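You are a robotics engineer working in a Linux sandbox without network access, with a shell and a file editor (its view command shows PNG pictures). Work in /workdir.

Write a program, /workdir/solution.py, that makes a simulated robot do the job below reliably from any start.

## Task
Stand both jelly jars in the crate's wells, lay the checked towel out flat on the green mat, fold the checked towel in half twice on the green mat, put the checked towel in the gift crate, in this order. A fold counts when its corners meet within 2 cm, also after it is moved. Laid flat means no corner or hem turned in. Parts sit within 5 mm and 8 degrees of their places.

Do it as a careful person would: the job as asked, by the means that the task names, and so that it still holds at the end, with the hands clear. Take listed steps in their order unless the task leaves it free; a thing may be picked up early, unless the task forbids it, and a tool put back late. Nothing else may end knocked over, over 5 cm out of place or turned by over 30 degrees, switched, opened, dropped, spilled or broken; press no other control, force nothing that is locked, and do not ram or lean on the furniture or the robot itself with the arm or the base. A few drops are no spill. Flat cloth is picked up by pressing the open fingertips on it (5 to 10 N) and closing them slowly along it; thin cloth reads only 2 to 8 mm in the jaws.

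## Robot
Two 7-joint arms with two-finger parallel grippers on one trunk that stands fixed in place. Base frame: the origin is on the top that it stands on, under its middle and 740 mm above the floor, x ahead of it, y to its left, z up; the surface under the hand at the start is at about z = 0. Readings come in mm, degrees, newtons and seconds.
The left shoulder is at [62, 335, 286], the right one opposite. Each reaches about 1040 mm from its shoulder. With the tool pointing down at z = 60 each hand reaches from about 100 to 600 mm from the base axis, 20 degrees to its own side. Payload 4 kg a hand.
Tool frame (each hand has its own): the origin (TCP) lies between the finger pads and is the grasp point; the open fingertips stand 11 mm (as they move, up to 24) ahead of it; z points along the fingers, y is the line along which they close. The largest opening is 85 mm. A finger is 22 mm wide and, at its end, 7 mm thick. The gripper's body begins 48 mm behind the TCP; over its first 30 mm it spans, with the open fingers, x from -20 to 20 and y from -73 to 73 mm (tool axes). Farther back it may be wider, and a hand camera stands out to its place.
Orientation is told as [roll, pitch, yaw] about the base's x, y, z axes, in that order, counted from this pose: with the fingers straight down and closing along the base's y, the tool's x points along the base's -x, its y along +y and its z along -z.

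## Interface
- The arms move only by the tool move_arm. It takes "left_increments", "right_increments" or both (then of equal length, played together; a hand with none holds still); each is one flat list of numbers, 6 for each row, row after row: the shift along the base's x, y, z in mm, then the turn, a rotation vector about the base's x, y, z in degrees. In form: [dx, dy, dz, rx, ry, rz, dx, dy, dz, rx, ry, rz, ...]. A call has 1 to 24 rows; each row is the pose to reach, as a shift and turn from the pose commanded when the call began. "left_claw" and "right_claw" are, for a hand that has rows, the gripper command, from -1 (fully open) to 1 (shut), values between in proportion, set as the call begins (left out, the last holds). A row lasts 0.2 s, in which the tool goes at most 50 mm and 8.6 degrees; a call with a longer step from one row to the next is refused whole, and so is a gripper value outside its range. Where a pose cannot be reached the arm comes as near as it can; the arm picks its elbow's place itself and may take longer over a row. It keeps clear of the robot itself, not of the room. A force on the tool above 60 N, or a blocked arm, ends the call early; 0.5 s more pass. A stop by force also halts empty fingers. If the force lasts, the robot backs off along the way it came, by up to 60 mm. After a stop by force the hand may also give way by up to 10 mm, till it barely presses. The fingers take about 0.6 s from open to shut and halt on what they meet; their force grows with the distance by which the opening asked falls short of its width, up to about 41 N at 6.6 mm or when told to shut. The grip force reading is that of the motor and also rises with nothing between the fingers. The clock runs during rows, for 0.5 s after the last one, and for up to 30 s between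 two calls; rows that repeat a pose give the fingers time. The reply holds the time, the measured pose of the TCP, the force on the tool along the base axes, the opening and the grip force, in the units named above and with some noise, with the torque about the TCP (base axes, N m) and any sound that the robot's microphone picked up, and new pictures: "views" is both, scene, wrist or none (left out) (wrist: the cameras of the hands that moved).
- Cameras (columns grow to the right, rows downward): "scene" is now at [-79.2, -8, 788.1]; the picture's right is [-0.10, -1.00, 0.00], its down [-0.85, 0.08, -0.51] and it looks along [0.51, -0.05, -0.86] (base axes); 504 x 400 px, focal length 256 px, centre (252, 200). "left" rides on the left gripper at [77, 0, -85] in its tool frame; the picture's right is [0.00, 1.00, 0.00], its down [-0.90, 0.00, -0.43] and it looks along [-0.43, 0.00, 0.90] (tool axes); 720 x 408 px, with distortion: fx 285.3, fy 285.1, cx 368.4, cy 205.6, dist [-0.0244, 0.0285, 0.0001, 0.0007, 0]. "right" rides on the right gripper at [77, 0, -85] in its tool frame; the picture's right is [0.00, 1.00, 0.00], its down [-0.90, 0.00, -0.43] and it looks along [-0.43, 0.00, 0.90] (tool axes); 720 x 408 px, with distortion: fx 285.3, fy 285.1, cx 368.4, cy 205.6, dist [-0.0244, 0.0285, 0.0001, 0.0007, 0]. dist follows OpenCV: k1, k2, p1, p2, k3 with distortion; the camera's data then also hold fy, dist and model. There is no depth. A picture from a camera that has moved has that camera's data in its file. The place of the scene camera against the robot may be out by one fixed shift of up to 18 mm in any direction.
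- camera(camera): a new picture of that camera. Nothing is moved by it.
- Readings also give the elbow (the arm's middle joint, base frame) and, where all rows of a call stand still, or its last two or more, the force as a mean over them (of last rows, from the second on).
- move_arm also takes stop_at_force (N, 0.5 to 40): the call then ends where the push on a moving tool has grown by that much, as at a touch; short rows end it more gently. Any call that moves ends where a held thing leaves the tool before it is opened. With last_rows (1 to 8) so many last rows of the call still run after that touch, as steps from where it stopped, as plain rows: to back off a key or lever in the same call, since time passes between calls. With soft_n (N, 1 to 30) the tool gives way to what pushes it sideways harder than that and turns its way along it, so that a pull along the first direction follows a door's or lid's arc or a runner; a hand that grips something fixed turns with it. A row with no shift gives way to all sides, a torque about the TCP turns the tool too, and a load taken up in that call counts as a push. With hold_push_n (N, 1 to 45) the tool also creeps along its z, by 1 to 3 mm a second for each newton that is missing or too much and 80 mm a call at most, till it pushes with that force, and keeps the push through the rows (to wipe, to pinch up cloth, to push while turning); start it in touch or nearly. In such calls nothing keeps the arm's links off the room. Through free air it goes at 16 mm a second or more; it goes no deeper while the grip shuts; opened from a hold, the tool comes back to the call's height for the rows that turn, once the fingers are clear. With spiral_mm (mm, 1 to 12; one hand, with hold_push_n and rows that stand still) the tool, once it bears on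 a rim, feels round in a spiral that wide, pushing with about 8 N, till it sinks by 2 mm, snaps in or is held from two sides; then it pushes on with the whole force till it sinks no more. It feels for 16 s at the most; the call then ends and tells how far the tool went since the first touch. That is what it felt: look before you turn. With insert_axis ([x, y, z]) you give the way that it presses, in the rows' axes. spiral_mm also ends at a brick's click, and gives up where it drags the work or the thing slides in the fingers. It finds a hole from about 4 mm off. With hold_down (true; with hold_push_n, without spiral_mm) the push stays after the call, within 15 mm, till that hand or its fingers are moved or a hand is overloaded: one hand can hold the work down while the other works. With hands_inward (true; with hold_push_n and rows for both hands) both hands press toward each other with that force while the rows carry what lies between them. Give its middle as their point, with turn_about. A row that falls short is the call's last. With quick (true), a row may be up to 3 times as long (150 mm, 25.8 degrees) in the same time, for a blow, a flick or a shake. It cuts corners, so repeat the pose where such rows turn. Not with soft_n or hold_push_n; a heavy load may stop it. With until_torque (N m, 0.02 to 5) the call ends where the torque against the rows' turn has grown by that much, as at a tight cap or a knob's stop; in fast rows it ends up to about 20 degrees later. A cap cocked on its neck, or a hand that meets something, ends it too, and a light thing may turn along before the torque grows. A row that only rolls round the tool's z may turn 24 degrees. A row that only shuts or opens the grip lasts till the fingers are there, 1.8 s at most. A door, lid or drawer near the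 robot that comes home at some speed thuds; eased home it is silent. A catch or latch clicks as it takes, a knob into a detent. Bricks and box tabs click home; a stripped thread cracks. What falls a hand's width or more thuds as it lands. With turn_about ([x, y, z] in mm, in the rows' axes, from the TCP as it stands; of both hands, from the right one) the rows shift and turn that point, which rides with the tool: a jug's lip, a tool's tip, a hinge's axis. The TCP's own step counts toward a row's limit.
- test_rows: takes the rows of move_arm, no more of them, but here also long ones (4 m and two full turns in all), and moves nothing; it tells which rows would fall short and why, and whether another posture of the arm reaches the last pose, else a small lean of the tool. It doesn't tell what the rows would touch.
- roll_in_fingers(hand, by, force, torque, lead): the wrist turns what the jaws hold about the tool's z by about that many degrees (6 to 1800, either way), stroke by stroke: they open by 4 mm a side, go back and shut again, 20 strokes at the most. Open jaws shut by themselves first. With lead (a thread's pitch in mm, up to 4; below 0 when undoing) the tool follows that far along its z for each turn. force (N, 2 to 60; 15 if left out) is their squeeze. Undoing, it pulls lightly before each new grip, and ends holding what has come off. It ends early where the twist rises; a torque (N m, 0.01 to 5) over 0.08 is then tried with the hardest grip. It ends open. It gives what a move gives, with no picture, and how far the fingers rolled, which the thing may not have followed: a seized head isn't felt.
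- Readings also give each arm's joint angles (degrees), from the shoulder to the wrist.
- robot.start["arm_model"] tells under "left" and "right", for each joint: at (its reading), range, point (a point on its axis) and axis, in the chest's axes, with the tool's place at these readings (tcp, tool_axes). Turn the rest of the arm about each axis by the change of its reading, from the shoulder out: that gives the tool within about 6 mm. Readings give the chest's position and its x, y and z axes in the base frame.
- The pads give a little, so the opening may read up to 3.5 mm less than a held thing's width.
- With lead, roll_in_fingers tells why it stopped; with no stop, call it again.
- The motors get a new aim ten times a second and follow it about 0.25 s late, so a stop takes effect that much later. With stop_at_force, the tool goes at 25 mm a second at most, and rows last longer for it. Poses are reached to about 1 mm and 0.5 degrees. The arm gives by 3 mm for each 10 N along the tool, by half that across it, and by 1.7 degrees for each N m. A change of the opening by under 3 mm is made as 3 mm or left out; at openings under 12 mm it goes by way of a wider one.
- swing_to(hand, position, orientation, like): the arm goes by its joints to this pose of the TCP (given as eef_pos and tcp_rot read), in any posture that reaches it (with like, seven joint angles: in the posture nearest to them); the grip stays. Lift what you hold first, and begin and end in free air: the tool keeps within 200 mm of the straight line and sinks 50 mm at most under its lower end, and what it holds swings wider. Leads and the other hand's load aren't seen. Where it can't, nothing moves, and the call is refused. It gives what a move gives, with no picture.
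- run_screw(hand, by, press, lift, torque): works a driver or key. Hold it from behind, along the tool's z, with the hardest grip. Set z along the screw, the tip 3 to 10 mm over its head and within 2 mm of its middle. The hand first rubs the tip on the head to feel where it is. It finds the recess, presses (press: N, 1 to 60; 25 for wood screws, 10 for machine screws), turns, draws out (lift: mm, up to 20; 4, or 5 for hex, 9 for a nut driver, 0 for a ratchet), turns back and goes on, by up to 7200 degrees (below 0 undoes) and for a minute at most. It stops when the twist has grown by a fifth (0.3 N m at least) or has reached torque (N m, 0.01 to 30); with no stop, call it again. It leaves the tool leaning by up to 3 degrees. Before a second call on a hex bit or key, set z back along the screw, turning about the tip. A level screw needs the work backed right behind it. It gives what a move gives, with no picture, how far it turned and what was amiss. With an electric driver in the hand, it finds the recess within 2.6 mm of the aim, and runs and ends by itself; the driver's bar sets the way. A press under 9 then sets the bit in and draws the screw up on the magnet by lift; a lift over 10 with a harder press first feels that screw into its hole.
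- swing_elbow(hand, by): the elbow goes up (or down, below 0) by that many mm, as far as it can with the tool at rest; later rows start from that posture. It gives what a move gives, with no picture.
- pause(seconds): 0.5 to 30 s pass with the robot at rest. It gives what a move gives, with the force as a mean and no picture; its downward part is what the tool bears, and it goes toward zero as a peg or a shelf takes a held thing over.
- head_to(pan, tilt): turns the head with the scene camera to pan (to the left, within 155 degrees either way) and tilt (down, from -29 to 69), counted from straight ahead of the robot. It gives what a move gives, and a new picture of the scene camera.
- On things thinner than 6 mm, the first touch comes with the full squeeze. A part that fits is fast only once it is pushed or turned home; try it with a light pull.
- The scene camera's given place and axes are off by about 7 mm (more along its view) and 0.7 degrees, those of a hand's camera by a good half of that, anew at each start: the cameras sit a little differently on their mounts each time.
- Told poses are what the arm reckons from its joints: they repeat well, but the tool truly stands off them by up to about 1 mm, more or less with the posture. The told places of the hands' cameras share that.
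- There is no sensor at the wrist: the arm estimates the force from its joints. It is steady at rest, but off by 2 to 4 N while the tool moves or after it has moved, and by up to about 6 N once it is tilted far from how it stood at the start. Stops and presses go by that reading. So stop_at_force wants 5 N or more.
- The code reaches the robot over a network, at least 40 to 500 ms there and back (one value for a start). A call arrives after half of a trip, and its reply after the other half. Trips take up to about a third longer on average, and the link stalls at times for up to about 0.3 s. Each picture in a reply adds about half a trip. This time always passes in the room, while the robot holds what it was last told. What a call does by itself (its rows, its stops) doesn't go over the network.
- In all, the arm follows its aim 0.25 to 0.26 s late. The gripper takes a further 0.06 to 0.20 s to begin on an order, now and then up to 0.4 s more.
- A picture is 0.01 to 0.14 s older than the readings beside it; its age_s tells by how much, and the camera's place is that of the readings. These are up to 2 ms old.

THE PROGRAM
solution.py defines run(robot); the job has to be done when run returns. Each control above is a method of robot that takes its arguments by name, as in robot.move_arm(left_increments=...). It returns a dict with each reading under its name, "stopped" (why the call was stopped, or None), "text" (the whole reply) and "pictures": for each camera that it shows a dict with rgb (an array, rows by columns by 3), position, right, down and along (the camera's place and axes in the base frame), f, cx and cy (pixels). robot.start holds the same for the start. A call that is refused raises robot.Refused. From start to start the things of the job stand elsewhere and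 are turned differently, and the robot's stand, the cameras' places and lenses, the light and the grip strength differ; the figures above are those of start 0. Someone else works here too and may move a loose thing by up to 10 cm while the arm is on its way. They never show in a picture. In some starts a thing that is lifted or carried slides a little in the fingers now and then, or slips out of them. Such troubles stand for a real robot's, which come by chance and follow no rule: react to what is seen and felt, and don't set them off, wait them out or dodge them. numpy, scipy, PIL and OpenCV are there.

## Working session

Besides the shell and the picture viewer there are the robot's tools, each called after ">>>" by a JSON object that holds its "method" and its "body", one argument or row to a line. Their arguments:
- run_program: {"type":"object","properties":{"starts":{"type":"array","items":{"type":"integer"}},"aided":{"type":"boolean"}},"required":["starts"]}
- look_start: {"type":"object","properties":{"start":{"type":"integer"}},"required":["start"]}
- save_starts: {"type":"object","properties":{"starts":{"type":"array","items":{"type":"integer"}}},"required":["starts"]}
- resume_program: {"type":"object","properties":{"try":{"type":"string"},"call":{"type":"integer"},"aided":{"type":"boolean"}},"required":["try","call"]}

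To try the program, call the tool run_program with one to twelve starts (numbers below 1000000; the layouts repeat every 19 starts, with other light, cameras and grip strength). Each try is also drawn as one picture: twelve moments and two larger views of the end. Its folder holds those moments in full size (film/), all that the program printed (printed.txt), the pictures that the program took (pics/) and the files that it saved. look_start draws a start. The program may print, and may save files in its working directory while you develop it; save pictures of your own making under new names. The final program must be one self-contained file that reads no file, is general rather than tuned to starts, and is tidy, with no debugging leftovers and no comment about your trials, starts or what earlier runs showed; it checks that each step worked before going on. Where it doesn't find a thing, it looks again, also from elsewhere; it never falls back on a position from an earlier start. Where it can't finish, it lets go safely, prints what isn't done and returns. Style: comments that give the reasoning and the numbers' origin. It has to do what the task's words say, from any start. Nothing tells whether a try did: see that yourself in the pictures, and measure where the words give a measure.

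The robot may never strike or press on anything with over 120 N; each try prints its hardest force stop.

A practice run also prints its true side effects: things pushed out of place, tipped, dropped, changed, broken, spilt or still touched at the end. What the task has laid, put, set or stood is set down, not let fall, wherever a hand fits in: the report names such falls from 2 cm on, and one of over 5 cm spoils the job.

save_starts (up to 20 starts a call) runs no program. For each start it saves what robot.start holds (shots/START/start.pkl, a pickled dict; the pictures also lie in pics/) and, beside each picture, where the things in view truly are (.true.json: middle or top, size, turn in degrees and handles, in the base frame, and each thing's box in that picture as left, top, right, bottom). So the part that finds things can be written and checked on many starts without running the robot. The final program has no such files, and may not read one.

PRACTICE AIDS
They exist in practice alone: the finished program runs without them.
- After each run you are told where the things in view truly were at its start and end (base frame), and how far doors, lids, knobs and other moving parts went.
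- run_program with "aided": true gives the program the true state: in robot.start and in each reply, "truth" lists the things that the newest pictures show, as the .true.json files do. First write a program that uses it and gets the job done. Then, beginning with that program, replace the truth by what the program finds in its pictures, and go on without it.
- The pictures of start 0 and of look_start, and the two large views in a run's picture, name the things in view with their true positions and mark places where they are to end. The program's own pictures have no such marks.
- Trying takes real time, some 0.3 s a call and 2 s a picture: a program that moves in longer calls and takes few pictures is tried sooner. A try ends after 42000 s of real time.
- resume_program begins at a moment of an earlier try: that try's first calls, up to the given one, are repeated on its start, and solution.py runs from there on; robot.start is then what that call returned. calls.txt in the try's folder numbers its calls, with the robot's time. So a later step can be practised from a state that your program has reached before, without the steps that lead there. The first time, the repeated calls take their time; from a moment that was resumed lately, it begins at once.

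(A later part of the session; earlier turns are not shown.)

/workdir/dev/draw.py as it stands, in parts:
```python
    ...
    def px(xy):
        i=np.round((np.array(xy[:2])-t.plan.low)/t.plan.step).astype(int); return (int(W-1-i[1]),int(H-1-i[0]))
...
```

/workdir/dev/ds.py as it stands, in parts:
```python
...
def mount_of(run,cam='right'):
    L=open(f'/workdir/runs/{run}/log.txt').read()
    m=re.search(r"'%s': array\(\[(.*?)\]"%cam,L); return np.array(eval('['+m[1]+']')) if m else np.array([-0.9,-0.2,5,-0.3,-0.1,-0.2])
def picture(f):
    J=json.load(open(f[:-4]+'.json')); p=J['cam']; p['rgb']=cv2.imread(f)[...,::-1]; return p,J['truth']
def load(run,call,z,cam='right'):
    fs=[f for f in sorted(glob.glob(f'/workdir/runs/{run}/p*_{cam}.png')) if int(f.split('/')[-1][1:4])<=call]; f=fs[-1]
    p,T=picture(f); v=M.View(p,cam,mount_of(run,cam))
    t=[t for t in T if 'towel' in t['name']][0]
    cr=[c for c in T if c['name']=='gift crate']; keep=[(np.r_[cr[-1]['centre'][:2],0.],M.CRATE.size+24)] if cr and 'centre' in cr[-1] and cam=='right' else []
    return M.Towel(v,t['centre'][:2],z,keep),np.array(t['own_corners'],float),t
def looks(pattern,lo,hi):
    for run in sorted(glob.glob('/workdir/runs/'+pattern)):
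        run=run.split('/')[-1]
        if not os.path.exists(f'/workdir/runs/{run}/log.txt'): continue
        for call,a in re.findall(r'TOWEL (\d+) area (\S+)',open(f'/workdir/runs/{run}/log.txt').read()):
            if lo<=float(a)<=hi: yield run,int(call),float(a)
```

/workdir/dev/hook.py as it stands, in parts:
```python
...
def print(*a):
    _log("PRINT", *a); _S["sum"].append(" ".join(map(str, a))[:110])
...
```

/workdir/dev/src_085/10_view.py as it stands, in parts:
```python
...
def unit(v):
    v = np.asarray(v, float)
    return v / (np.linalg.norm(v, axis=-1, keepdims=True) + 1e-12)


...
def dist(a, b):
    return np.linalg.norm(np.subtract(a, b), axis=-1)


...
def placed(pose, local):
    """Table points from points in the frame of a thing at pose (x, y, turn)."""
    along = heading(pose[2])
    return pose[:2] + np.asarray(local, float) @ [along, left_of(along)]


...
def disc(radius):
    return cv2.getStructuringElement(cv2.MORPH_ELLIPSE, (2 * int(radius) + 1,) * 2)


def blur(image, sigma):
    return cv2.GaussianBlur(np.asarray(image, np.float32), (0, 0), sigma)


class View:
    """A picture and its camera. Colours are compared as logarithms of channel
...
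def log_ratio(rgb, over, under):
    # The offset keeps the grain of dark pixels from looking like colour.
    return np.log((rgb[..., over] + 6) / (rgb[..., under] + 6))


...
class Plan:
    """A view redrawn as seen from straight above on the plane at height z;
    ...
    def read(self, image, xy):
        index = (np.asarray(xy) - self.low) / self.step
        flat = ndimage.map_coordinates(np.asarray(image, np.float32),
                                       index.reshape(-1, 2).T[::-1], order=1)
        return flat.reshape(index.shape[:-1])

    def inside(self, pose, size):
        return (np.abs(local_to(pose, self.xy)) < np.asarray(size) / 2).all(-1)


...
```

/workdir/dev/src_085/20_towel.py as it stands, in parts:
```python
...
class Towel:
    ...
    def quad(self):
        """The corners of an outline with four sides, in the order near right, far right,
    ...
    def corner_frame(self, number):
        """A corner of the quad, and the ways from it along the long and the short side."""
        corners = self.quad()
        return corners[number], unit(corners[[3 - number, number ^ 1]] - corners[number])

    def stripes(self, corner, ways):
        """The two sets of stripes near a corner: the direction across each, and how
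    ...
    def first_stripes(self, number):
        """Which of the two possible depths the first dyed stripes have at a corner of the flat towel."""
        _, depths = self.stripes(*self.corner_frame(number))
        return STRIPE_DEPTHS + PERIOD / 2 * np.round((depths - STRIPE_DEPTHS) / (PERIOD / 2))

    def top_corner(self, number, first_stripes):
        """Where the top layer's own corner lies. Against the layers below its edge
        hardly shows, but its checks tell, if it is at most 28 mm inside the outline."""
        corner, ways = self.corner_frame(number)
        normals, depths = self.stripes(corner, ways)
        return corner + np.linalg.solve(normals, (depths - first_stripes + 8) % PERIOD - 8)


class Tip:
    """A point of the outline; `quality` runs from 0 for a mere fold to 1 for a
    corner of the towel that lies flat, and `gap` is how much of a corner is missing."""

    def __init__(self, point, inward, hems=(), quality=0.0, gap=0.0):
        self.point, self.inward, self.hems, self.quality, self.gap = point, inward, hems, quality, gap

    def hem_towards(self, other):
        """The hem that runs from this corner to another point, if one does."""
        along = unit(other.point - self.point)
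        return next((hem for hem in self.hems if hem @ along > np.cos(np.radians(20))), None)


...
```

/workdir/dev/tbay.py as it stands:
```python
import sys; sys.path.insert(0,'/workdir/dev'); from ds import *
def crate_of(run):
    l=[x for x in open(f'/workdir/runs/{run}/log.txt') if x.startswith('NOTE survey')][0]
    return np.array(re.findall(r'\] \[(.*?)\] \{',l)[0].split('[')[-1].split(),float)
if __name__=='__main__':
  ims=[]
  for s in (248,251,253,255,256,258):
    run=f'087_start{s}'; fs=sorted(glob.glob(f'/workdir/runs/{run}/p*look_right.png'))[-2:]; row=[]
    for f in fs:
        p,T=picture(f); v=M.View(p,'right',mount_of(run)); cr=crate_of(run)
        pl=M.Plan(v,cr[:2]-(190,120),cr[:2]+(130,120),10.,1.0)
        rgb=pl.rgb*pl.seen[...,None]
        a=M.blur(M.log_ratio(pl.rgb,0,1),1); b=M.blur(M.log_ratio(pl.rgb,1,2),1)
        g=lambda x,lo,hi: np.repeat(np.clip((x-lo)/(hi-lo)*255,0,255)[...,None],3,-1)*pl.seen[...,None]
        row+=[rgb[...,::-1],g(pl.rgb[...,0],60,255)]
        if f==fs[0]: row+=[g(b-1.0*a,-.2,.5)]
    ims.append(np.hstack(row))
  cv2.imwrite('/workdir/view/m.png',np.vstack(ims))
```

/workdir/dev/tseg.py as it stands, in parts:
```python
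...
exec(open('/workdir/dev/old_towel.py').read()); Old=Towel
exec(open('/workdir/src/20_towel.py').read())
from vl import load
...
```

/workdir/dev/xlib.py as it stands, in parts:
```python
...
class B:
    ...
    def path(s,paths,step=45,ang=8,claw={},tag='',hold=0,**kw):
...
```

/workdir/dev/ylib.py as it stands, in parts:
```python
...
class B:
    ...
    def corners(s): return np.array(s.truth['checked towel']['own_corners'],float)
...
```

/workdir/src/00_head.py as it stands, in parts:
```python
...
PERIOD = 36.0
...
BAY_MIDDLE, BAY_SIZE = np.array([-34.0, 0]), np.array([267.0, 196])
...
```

View /workdir/view/m.png

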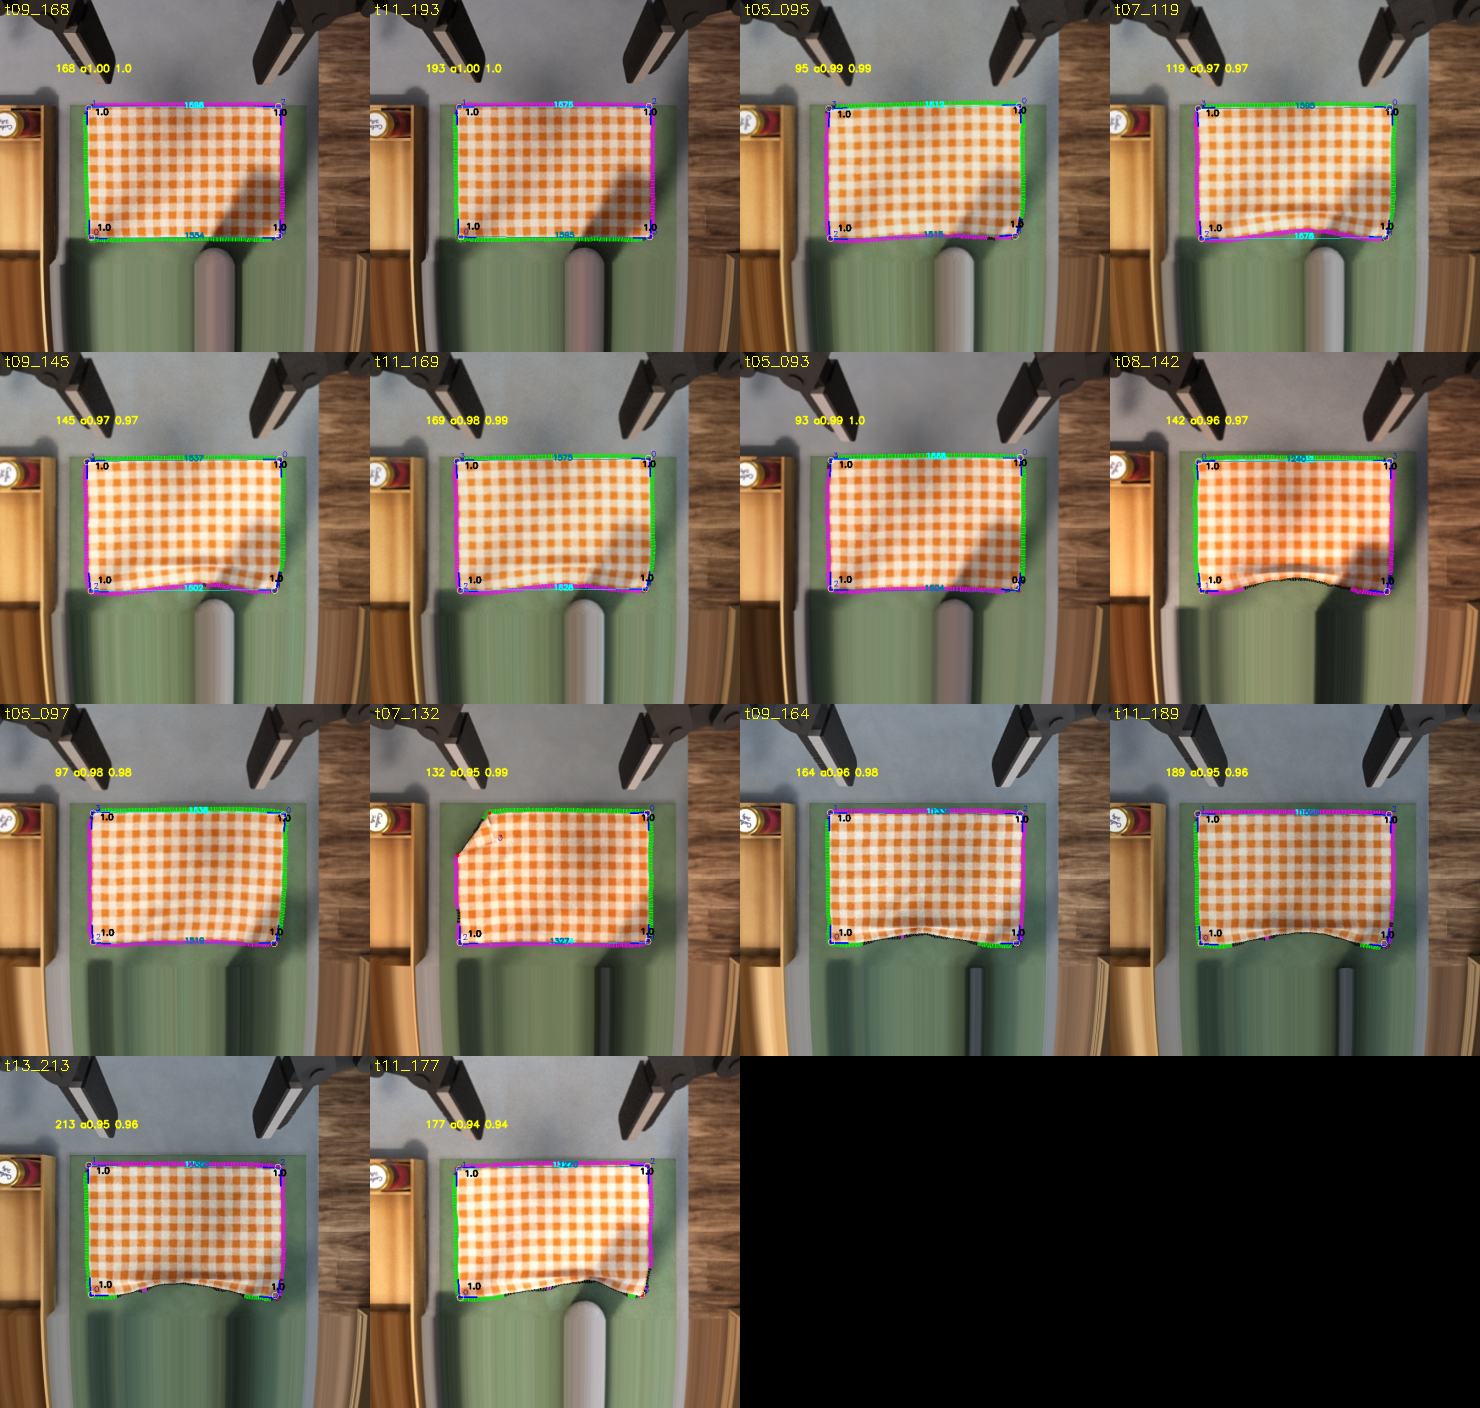

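```bash
cd /workdir && ls runs/087_start248/p*.png | tail -3; sed -i "s#p\*look_right.png#p*try_move_right.png#" dev/tbay.py; python3 dev/tbay.py
```

```text
runs/087_start248/p166_stow_right.png
runs/087_start248/p167_try_move_right.png
runs/087_start248/p168_try_move_right.png[ WARN:0@0.505] global loadsave.cpp:1063 imwrite_ Unsupported depth image for selected encoder is fallbacked to CV_8U.
```

View /workdir/view/m.png

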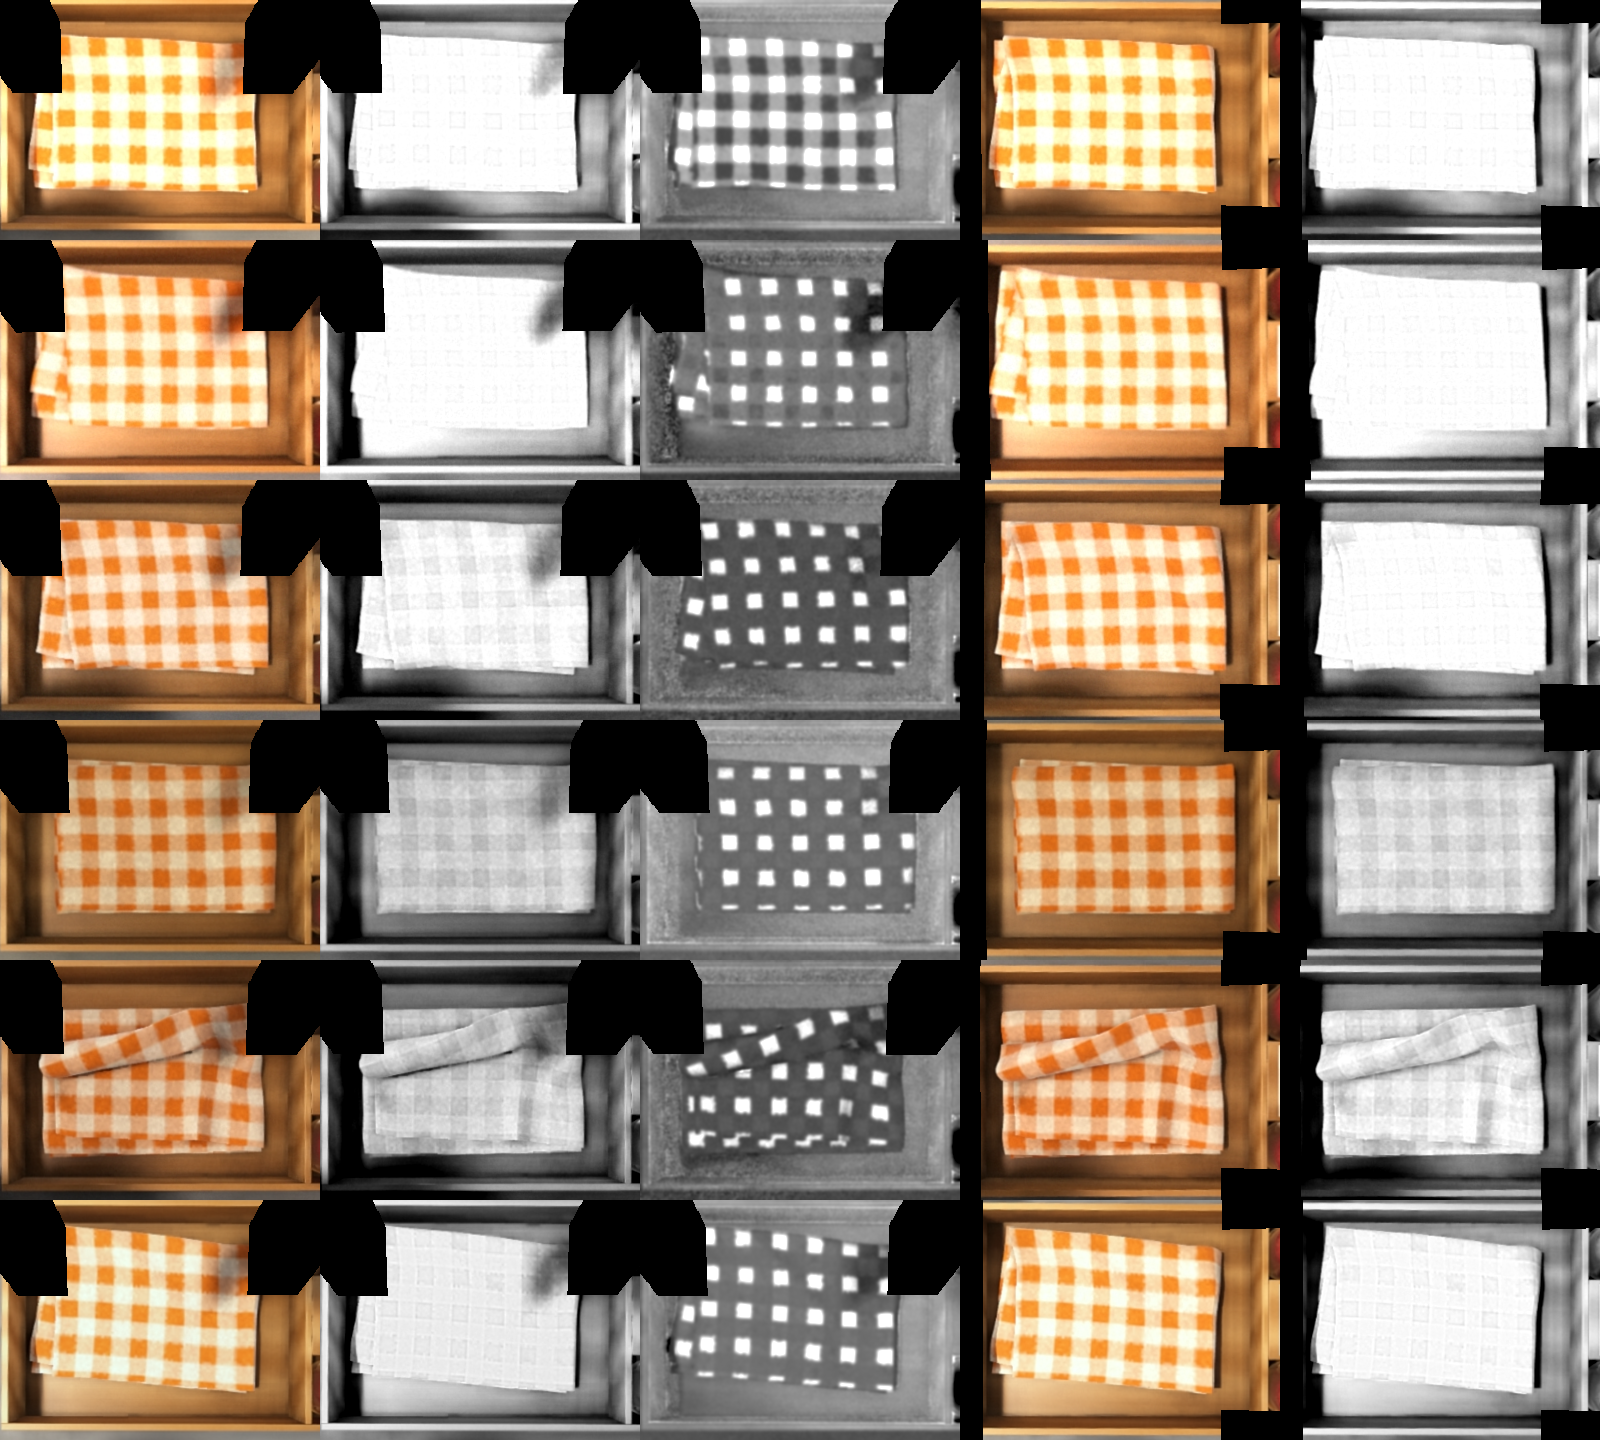

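```bash
cd /workdir && python3 - <<'E'
import re
s=open('src/20_towel.py').read()
s=s.replace('''        corners = self.quad()
        return corners[number], unit(corners[[3 - number, number ^ 1]] - corners[number])
''','''        corners = self.quad()
        sides = corners[[number - 1, number - 3]] - corners[number]
        return corners[number], unit(sides[np.argsort(-dist(sides, 0))])
''')
s=s.replace('''    def top_corner(self, number, first_stripes):
        """Where the top layer's own corner lies. Against the layers below its edge
        hardly shows, but its checks tell, if it is at most 28 mm inside the outline."""
        corner, ways = self.corner_frame(number)
        normals, depths''','''    def top_corner(self, number, first_stripes, short=0):
        """Where the top layer's own corner lies. Against the layers below its edge hardly
        shows, but its checks tell, up to whole periods. So it is sought from 8 mm outside
        the outline to 28 mm inside, or further in if it is expected to fall `short` lengthwise."""
        corner, ways = self.corner_frame(number)
        corner = corner + max(short - 10, 0) * ways[0]
        normals, depths''')
s=s.replace('''class Tip:
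''','''class TowelInBay(Towel):
    """The towel in the crate, whose wood has nearly the colour of the dark checks."""

    def segment(self, bay):
        """The two pale shades form a lattice that reaches every edge, so its hull is the outline."""
        plan = self.plan
        free = plan.seen & plan.inside(*bay)
        blue = blur(plan.rgb[..., 2], 1).astype(np.uint8)
        level, _ = cv2.threshold(blue[free], 0, 1, cv2.THRESH_OTSU)
        pale = cv2.morphologyEx(((blue > level) & free).astype(np.uint8), cv2.MORPH_OPEN, disc(2))
        parts, count = ndimage.label(pale)
        if count == 0:
            return np.zeros_like(free)
        lattice = parts == np.bincount(parts.ravel())[1:].argmax() + 1
        return cv2.fillConvexPoly(pale * 0, cv2.convexHull(cv2.findNonZero(lattice.astype(np.uint8))), 1) > 0


class Tip:
''')
open('src/20_towel.py','w').write(s)
E
cat > dev/tbay2.py <<'E'
import sys; sys.path.insert(0,'/workdir/dev'); from tbay import *
ims=[]
for run in sorted(sum((glob.glob('/workdir/runs/'+p) for p in sys.argv[1:]),[])):
    run=run.split('/')[-1]; L=open(f'/workdir/runs/{run}/log.txt').read()
    if 'stow' not in L: continue
    f=sorted(glob.glob(f'/workdir/runs/{run}/p*try_move_right.png'))[-1]
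    flat=[x for x in looks(run,.96,2)][-1]; ft,c,_=load(run,flat[1],3.); d=c[:,:2]-c[:,:2].mean(0); order=np.argsort(np.arctan2(d[:,1],d[:,0])); fs=ft.first_stripes(0)
    p,T=picture(f); v=M.View(p,'right',mount_of(run)); cr=crate_of(run); c=np.array([t for t in T if 'towel' in t['name']][0]['own_corners'],float)[order]
    bay=np.r_[M.placed(cr,M.BAY_MIDDLE),cr[2]]
    t=M.TowelInBay(v,bay[:2],13.,(bay,M.BAY_SIZE+8)); q=t.quad(); sides=M.dist(q,np.roll(q,-1,0))
    short=2*(sides[2]-219); top=t.top_corner(3,fs,short)
    print(run,'sides',sides,'lack',np.array([M.dist(t.line,x).min() for x in q]),'short %.0f'%short,'top-B3',top-c[0,:2],'q-B0',q[3]-c[3,:2],'est %.0f true %.0f'%(M.dist(top,q[3]),M.dist(c[:,None],c).max()))
    im=np.ascontiguousarray(t.plan.rgb[...,::-1].astype(np.uint8)); px=lambda a:((a-t.plan.low)/t.plan.step).astype(int)
    cv2.polylines(im,[px(t.line)],True,(255,0,0),1); cv2.circle(im,tuple(px(top).tolist()),4,(0,0,0),1)
    for x in c: cv2.circle(im,tuple(px(x[:2]).tolist()),1,(0,128,0),-1)
    ims.append(cv2.resize(im[240:432,200:440],None,fx=2,fy=2))
while len(ims)%3: ims.append(ims[0]*0)
cv2.imwrite('/workdir/view/m.png',np.vstack([np.hstack(ims[i:i+3]) for i in range(0,len(ims),3)]))
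E
python3 dev/tbay2.py '087*'; python3 dev/tsq.py '086*' | grep square
```

```text
087_start248 sides [215.9 144.1 219.3 153.7] lack [ 6.2 12.3  8.9  6.1] short 1 top-B3 [ 0.3 -3.2] q-B0 [-1.2  2.2] est 21 true 32
087_start251 sides [218.6 143.9 226.  193.5] lack [6.6 4.1 3.4 8.7] short 14 top-B3 [-0.1 36.2] q-B0 [10.7 48.6] est 26 true 50
087_start253 sides [216.4 145.8 230.7 150. ] lack [ 3.  11.8 11.3  8.7] short 23 top-B3 [-2.9 -0.3] q-B0 [-6.5  2.8] est 37 true 41
087_start255 sides [216.6 146.  213.7 157.1] lack [ 5.2 11.4  9.7  5.8] short -11 top-B3 [ 2.3 -0.3] q-B0 [-1.7  8.5] est 9 true 13
087_start256 sides [216.3 147.8 220.7 145.7] lack [ 5.8  4.5  5.6 15. ] short 3 top-B3 [2.3 2. ] q-B0 [-4.3 -2.5] est 24 true 26
087_start258 sides [213.6 137.7 206.6 189.2] lack [ 3.4 12.5  3.6  6.6] short -25 top-B3 [-1.6 33.7] q-B0 [15.8 42.2] est 6 true 29
     square [150.4 224.9 146.2 218. ] t0-B3 [1.7 0.4] rel t0 [[3, 0], [3, -5], [2, 13], [0, 0]] est 17 true 20 xy 19 [[0, 0], [-3, 10], [8, -6], [4, -1]]
     square [150.3 222.9 143.8 219.5] t0-B3 [ 0.4 -0.9] rel t0 [[4, 0], [4, 0], [1, 6], [0, 0]] est 7 true 8 xy 8 [[0, 0], [0, 4], [5, -2], [2, 0]]
     square [147.4 220.9 146.8 219.7] t0-B3 [-0.4  1.1] rel t0 [[5, 1], [5, -4], [5, 7], [0, 0]] est 12 true 15 xy 14 [[0, 0], [0, 9], [6, -4], [1, 1]]
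     square [149.6 217.9 145.2 222.5] t0-B3 [ 0.5 -2.8] rel t0 [[7, -5], [6, -7], [5, 3], [0, 0]] est 10 true 15 xy 14 [[0, 0], [4, -1], [8, -11], [5, -11]]
     square [149.8 223.3 144.8 218.4] t0-B3 [0.9 2. ] rel t0 [[3, -2], [7, -4], [5, 8], [0, 0]] est 12 true 17 xy 14 [[0, 0], [5, 9], [7, -5], [6, 0]]
     square [150.3 219.9 145.6 220.5] t0-B3 [0.3 0.9] rel t0 [[5, -6], [5, -9], [5, 3], [0, 0]] est 12 true 14 xy 14 [[0, 0], [-1, 3], [7, -8], [3, -8]]
     square [150.  218.6 143.5 219.6] t0-B3 [-0.5 -1. ] rel t0 [[3, 2], [3, -1], [0, 6], [0, 0]] est 8 true 10 xy 10 [[0, 0], [1, 5], [3, -5], [2, -1]]
     square [151.  231.1 153.8 211.9] t0-B3 [3.4 8.2] rel t0 [[6, 12], [7, -2], [6, 27], [0, 0]] est 29 true 47 xy 47 [[0, 0], [-27, 30], [12, 3], [8, 19]]
     square [149.6 221.  145.2 218.5] t0-B3 [ 0.2 -1.2] rel t0 [[4, -3], [5, -6], [2, 6], [0, 0]] est 12 true 14 xy 14 [[0, 0], [1, 5], [4, -9], [-3, -7]]
     square [151.4 220.5 146.1 221.5] t0-B3 [ 1.9 -1.3] rel t0 [[5, -3], [4, -7], [2, 2], [0, 0]] est 10 true 12 xy 10 [[0, 0], [2, -2], [6, -8], [3, -5]]Traceback (most recent call last):
  File "/workdir/dev/tbay2.py", line 6, in <module>
    f=sorted(glob.glob(f'/workdir/runs/{run}/p*try_move_right.png'))[-1]
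      ~~~~~~~~~~~~~~~~~~~~~~~~~~~~~~~~~~~~~~~~~~~~~~~~~~~~~~~~~~~~~~^^^^
IndexError: list index out of range
```

View /workdir/view/m.png

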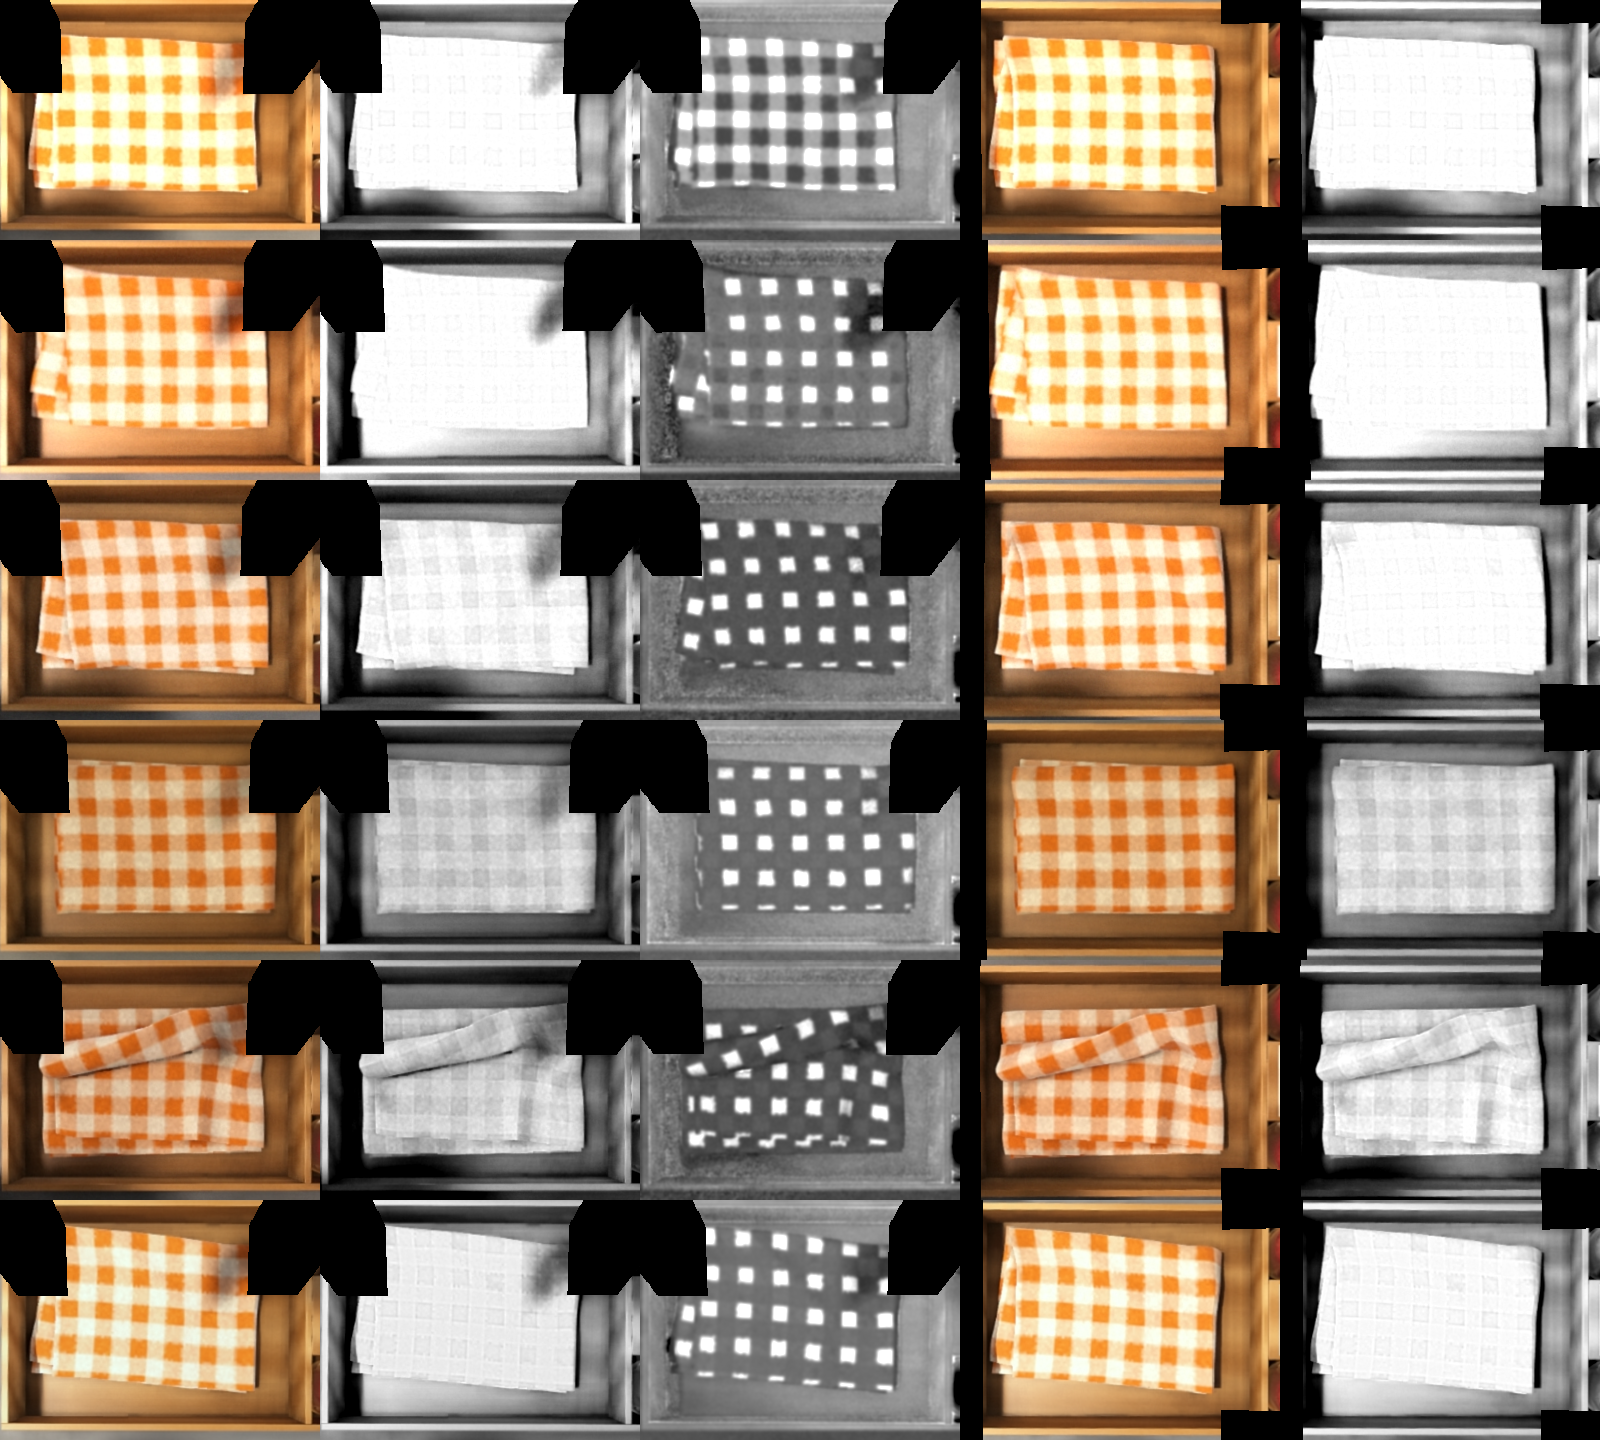

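```bash
cd /workdir && cat > dev/tbay3.py <<'E'
import sys; sys.path.insert(0,'/workdir/dev'); from tbay import *
ims=[]
for s in (248,251,253,255,256,258):
    run=f'087_start{s}'; f=sorted(glob.glob(f'/workdir/runs/{run}/p*try_move_right.png'))[-1]
    p,T=picture(f); v=M.View(p,'right',mount_of(run)); cr=crate_of(run); bay=np.r_[M.placed(cr,M.BAY_MIDDLE),cr[2]]
    pl=M.Plan(v,cr[:2]-(190,120),cr[:2]+(130,120),13.,1.0); free=pl.inside(bay,M.BAY_SIZE+8)&pl.seen
    dye=M.blur(M.log_ratio(pl.rgb,0,2),1); rg=M.blur(M.log_ratio(pl.rgb,0,1),1)
    mid=pl.inside(bay,(108,108)); ring=free&~pl.inside(bay,(250,175))
    print(s,'dye mid',np.percentile(dye[mid],(12,35,50,62,90)).round(2).tolist(),'wood',np.percentile(dye[ring],(0.5,5,50)).round(2).tolist())
    print('    rg mid',np.percentile(rg[mid],(12,35,50,62,90)).round(2).tolist(),'wood',np.percentile(rg[ring],(0.5,5,50)).round(2).tolist())
    g=lambda x,lo,hi: np.repeat(np.clip((x-lo)/(hi-lo)*255,0,255)[...,None],3,-1)*free[...,None]
    ims.append(np.hstack([g(dye,0,1.6),g(rg,0,.7)]))
cv2.imwrite('/workdir/view/m.png',np.vstack([np.hstack(ims[i:i+2]) for i in (0,2,4)]).astype(np.uint8))
E
python3 dev/tbay3.py | sed -E 's/([0-9]\.[0-9]{2})[0-9]+/\1/g'
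```

```text
248 dye mid [0.05, 0.28, 0.33, 0.38, 1.53] wood [0.76, 0.81, 1.04]
    rg mid [0.0, 0.02, 0.04, 0.06, 0.4] wood [0.32, 0.34, 0.43]
251 dye mid [0.07, 0.29, 0.35, 0.4, 1.5] wood [0.42, 0.65, 1.09]
    rg mid [0.0, 0.05, 0.09, 0.12, 0.45] wood [0.19, 0.3, 0.48]
253 dye mid [0.12, 0.35, 0.4, 0.45, 1.56] wood [0.64, 0.7, 0.94]
    rg mid [0.01, 0.13, 0.16, 0.19, 0.53] wood [0.29, 0.31, 0.41]
255 dye mid [0.34, 0.6, 0.66, 0.69, 1.86] wood [0.71, 0.81, 1.06]
    rg mid [0.12, 0.26, 0.28, 0.3, 0.67] wood [0.31, 0.34, 0.43]
256 dye mid [0.31, 0.57, 0.62, 0.68, 1.83] wood [0.76, 0.83, 1.02]
    rg mid [0.14, 0.28, 0.3, 0.33, 0.69] wood [0.35, 0.37, 0.44]
258 dye mid [0.07, 0.3, 0.34, 0.4, 1.5] wood [0.47, 0.61, 0.98]
    rg mid [-0.01, 0.09, 0.12, 0.15, 0.47] wood [0.19, 0.26, 0.41]
```

View /workdir/view/m.png

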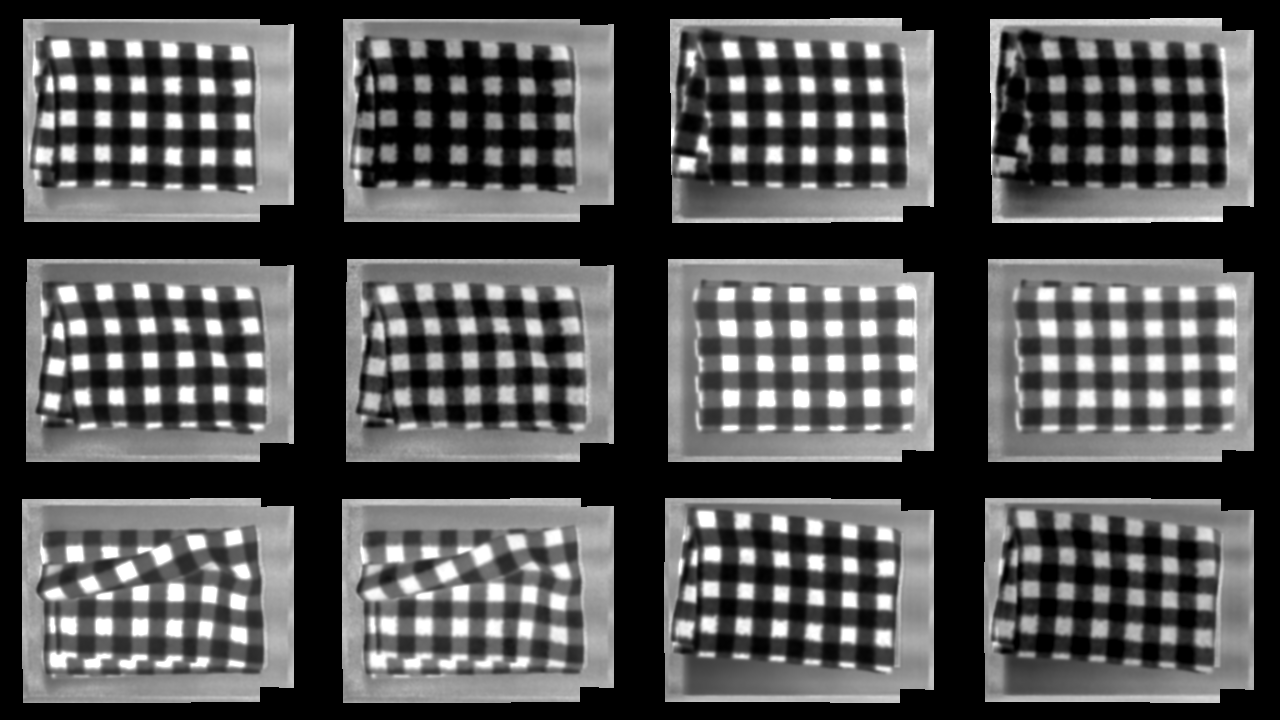

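```bash
cd /workdir && python3 - <<'E'
s=open('src/20_towel.py').read()
a=s.index('class TowelInBay'); b=s.index('class Tip:')
s=s[:a]+'''class TowelInBay(Towel):
    """The towel in the crate, whose wood can have the very colour of the half-dyed checks."""

    def segment(self, bay):
        """The white and the dark checks form a chessboard that reaches every edge, so its hull
        is the outline. They are the palest and the darkest quarter of the cloth in the bay's middle."""
        plan = self.plan
        middle = plan.inside(bay, (3 * PERIOD, 3 * PERIOD))
        white, half, dark = np.percentile(self.dye[middle], (12, 50, 88))
        red = blur(plan.rgb[..., 0], 1)
        checks = (self.dye < 0.4 * white + 0.6 * half) | (self.dye > 0.3 * half + 0.7 * dark)
        checks &= plan.seen & plan.inside(bay, BAY_SIZE + 8) & (red > 0.8 * np.median(red[middle]))
        checks = cv2.morphologyEx(checks.astype(np.uint8), cv2.MORPH_OPEN, np.ones((2, 2)))
        parts, count = ndimage.label(cv2.dilate(checks, disc(4)))
        if count == 0 or dark - half < 0.6:
            return np.zeros_like(middle)
        checks *= parts == np.bincount(parts.ravel())[1:].argmax() + 1
        return cv2.fillConvexPoly(np.zeros_like(checks), cv2.convexHull(cv2.findNonZero(checks)), 1) > 0


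'''+s[b:]
s=s.replace("cv2.MORPH_OPEN, np.ones((2, 2)))","cv2.MORPH_OPEN, disc(1))")
open('src/20_towel.py','w').write(s)
E
sed -i "s/13.,(bay,M.BAY_SIZE+8))/13.,bay)/; s/if 'stow' not in L: continue/if 'stow t' not in L: continue/" dev/tbay2.py; python3 dev/tbay2.py '087*'
```

```text
087_start248 sides [214.3 149.1 219.2 147. ] lack [14.4  4.   2.5  6.8] short 0 top-B3 [ 0.5 -3. ] q-B0 [-1.8 -0.3] est 21 true 32
087_start251 sides [215.5 147.5 234.3 150. ] lack [ 5.7 13.4  9.6 11.2] short 31 top-B3 [-0.2  2.6] q-B0 [-0.3  8.3] est 38 true 50
087_start253 sides [207.3 143.6 231.3 146.8] lack [ 2.1  4.9  3.2 11.5] short 25 top-B3 [-3.1 -0.5] q-B0 [-7.2  2. ] est 37 true 41
087_start255 sides [218.  143.6 206.8 149.5] lack [18.9  2.8  3.2  4.4] short -24 top-B3 [ 2.8 -0.4] q-B0 [4.6 2.5] est 1 true 13
087_start256 sides [211.8 143.7 218.  142.2] lack [5.3 9.6 6.  8.8] short -2 top-B3 [2.9 1.8] q-B0 [-2.8 -5. ] est 22 true 26
087_start258 sides [203.3 147.7 220.1 145.8] lack [5.3 4.6 2.8 8.2] short 2 top-B3 [ 2.2 -1.3] q-B0 [1.4 0.6] est 23 true 29
```

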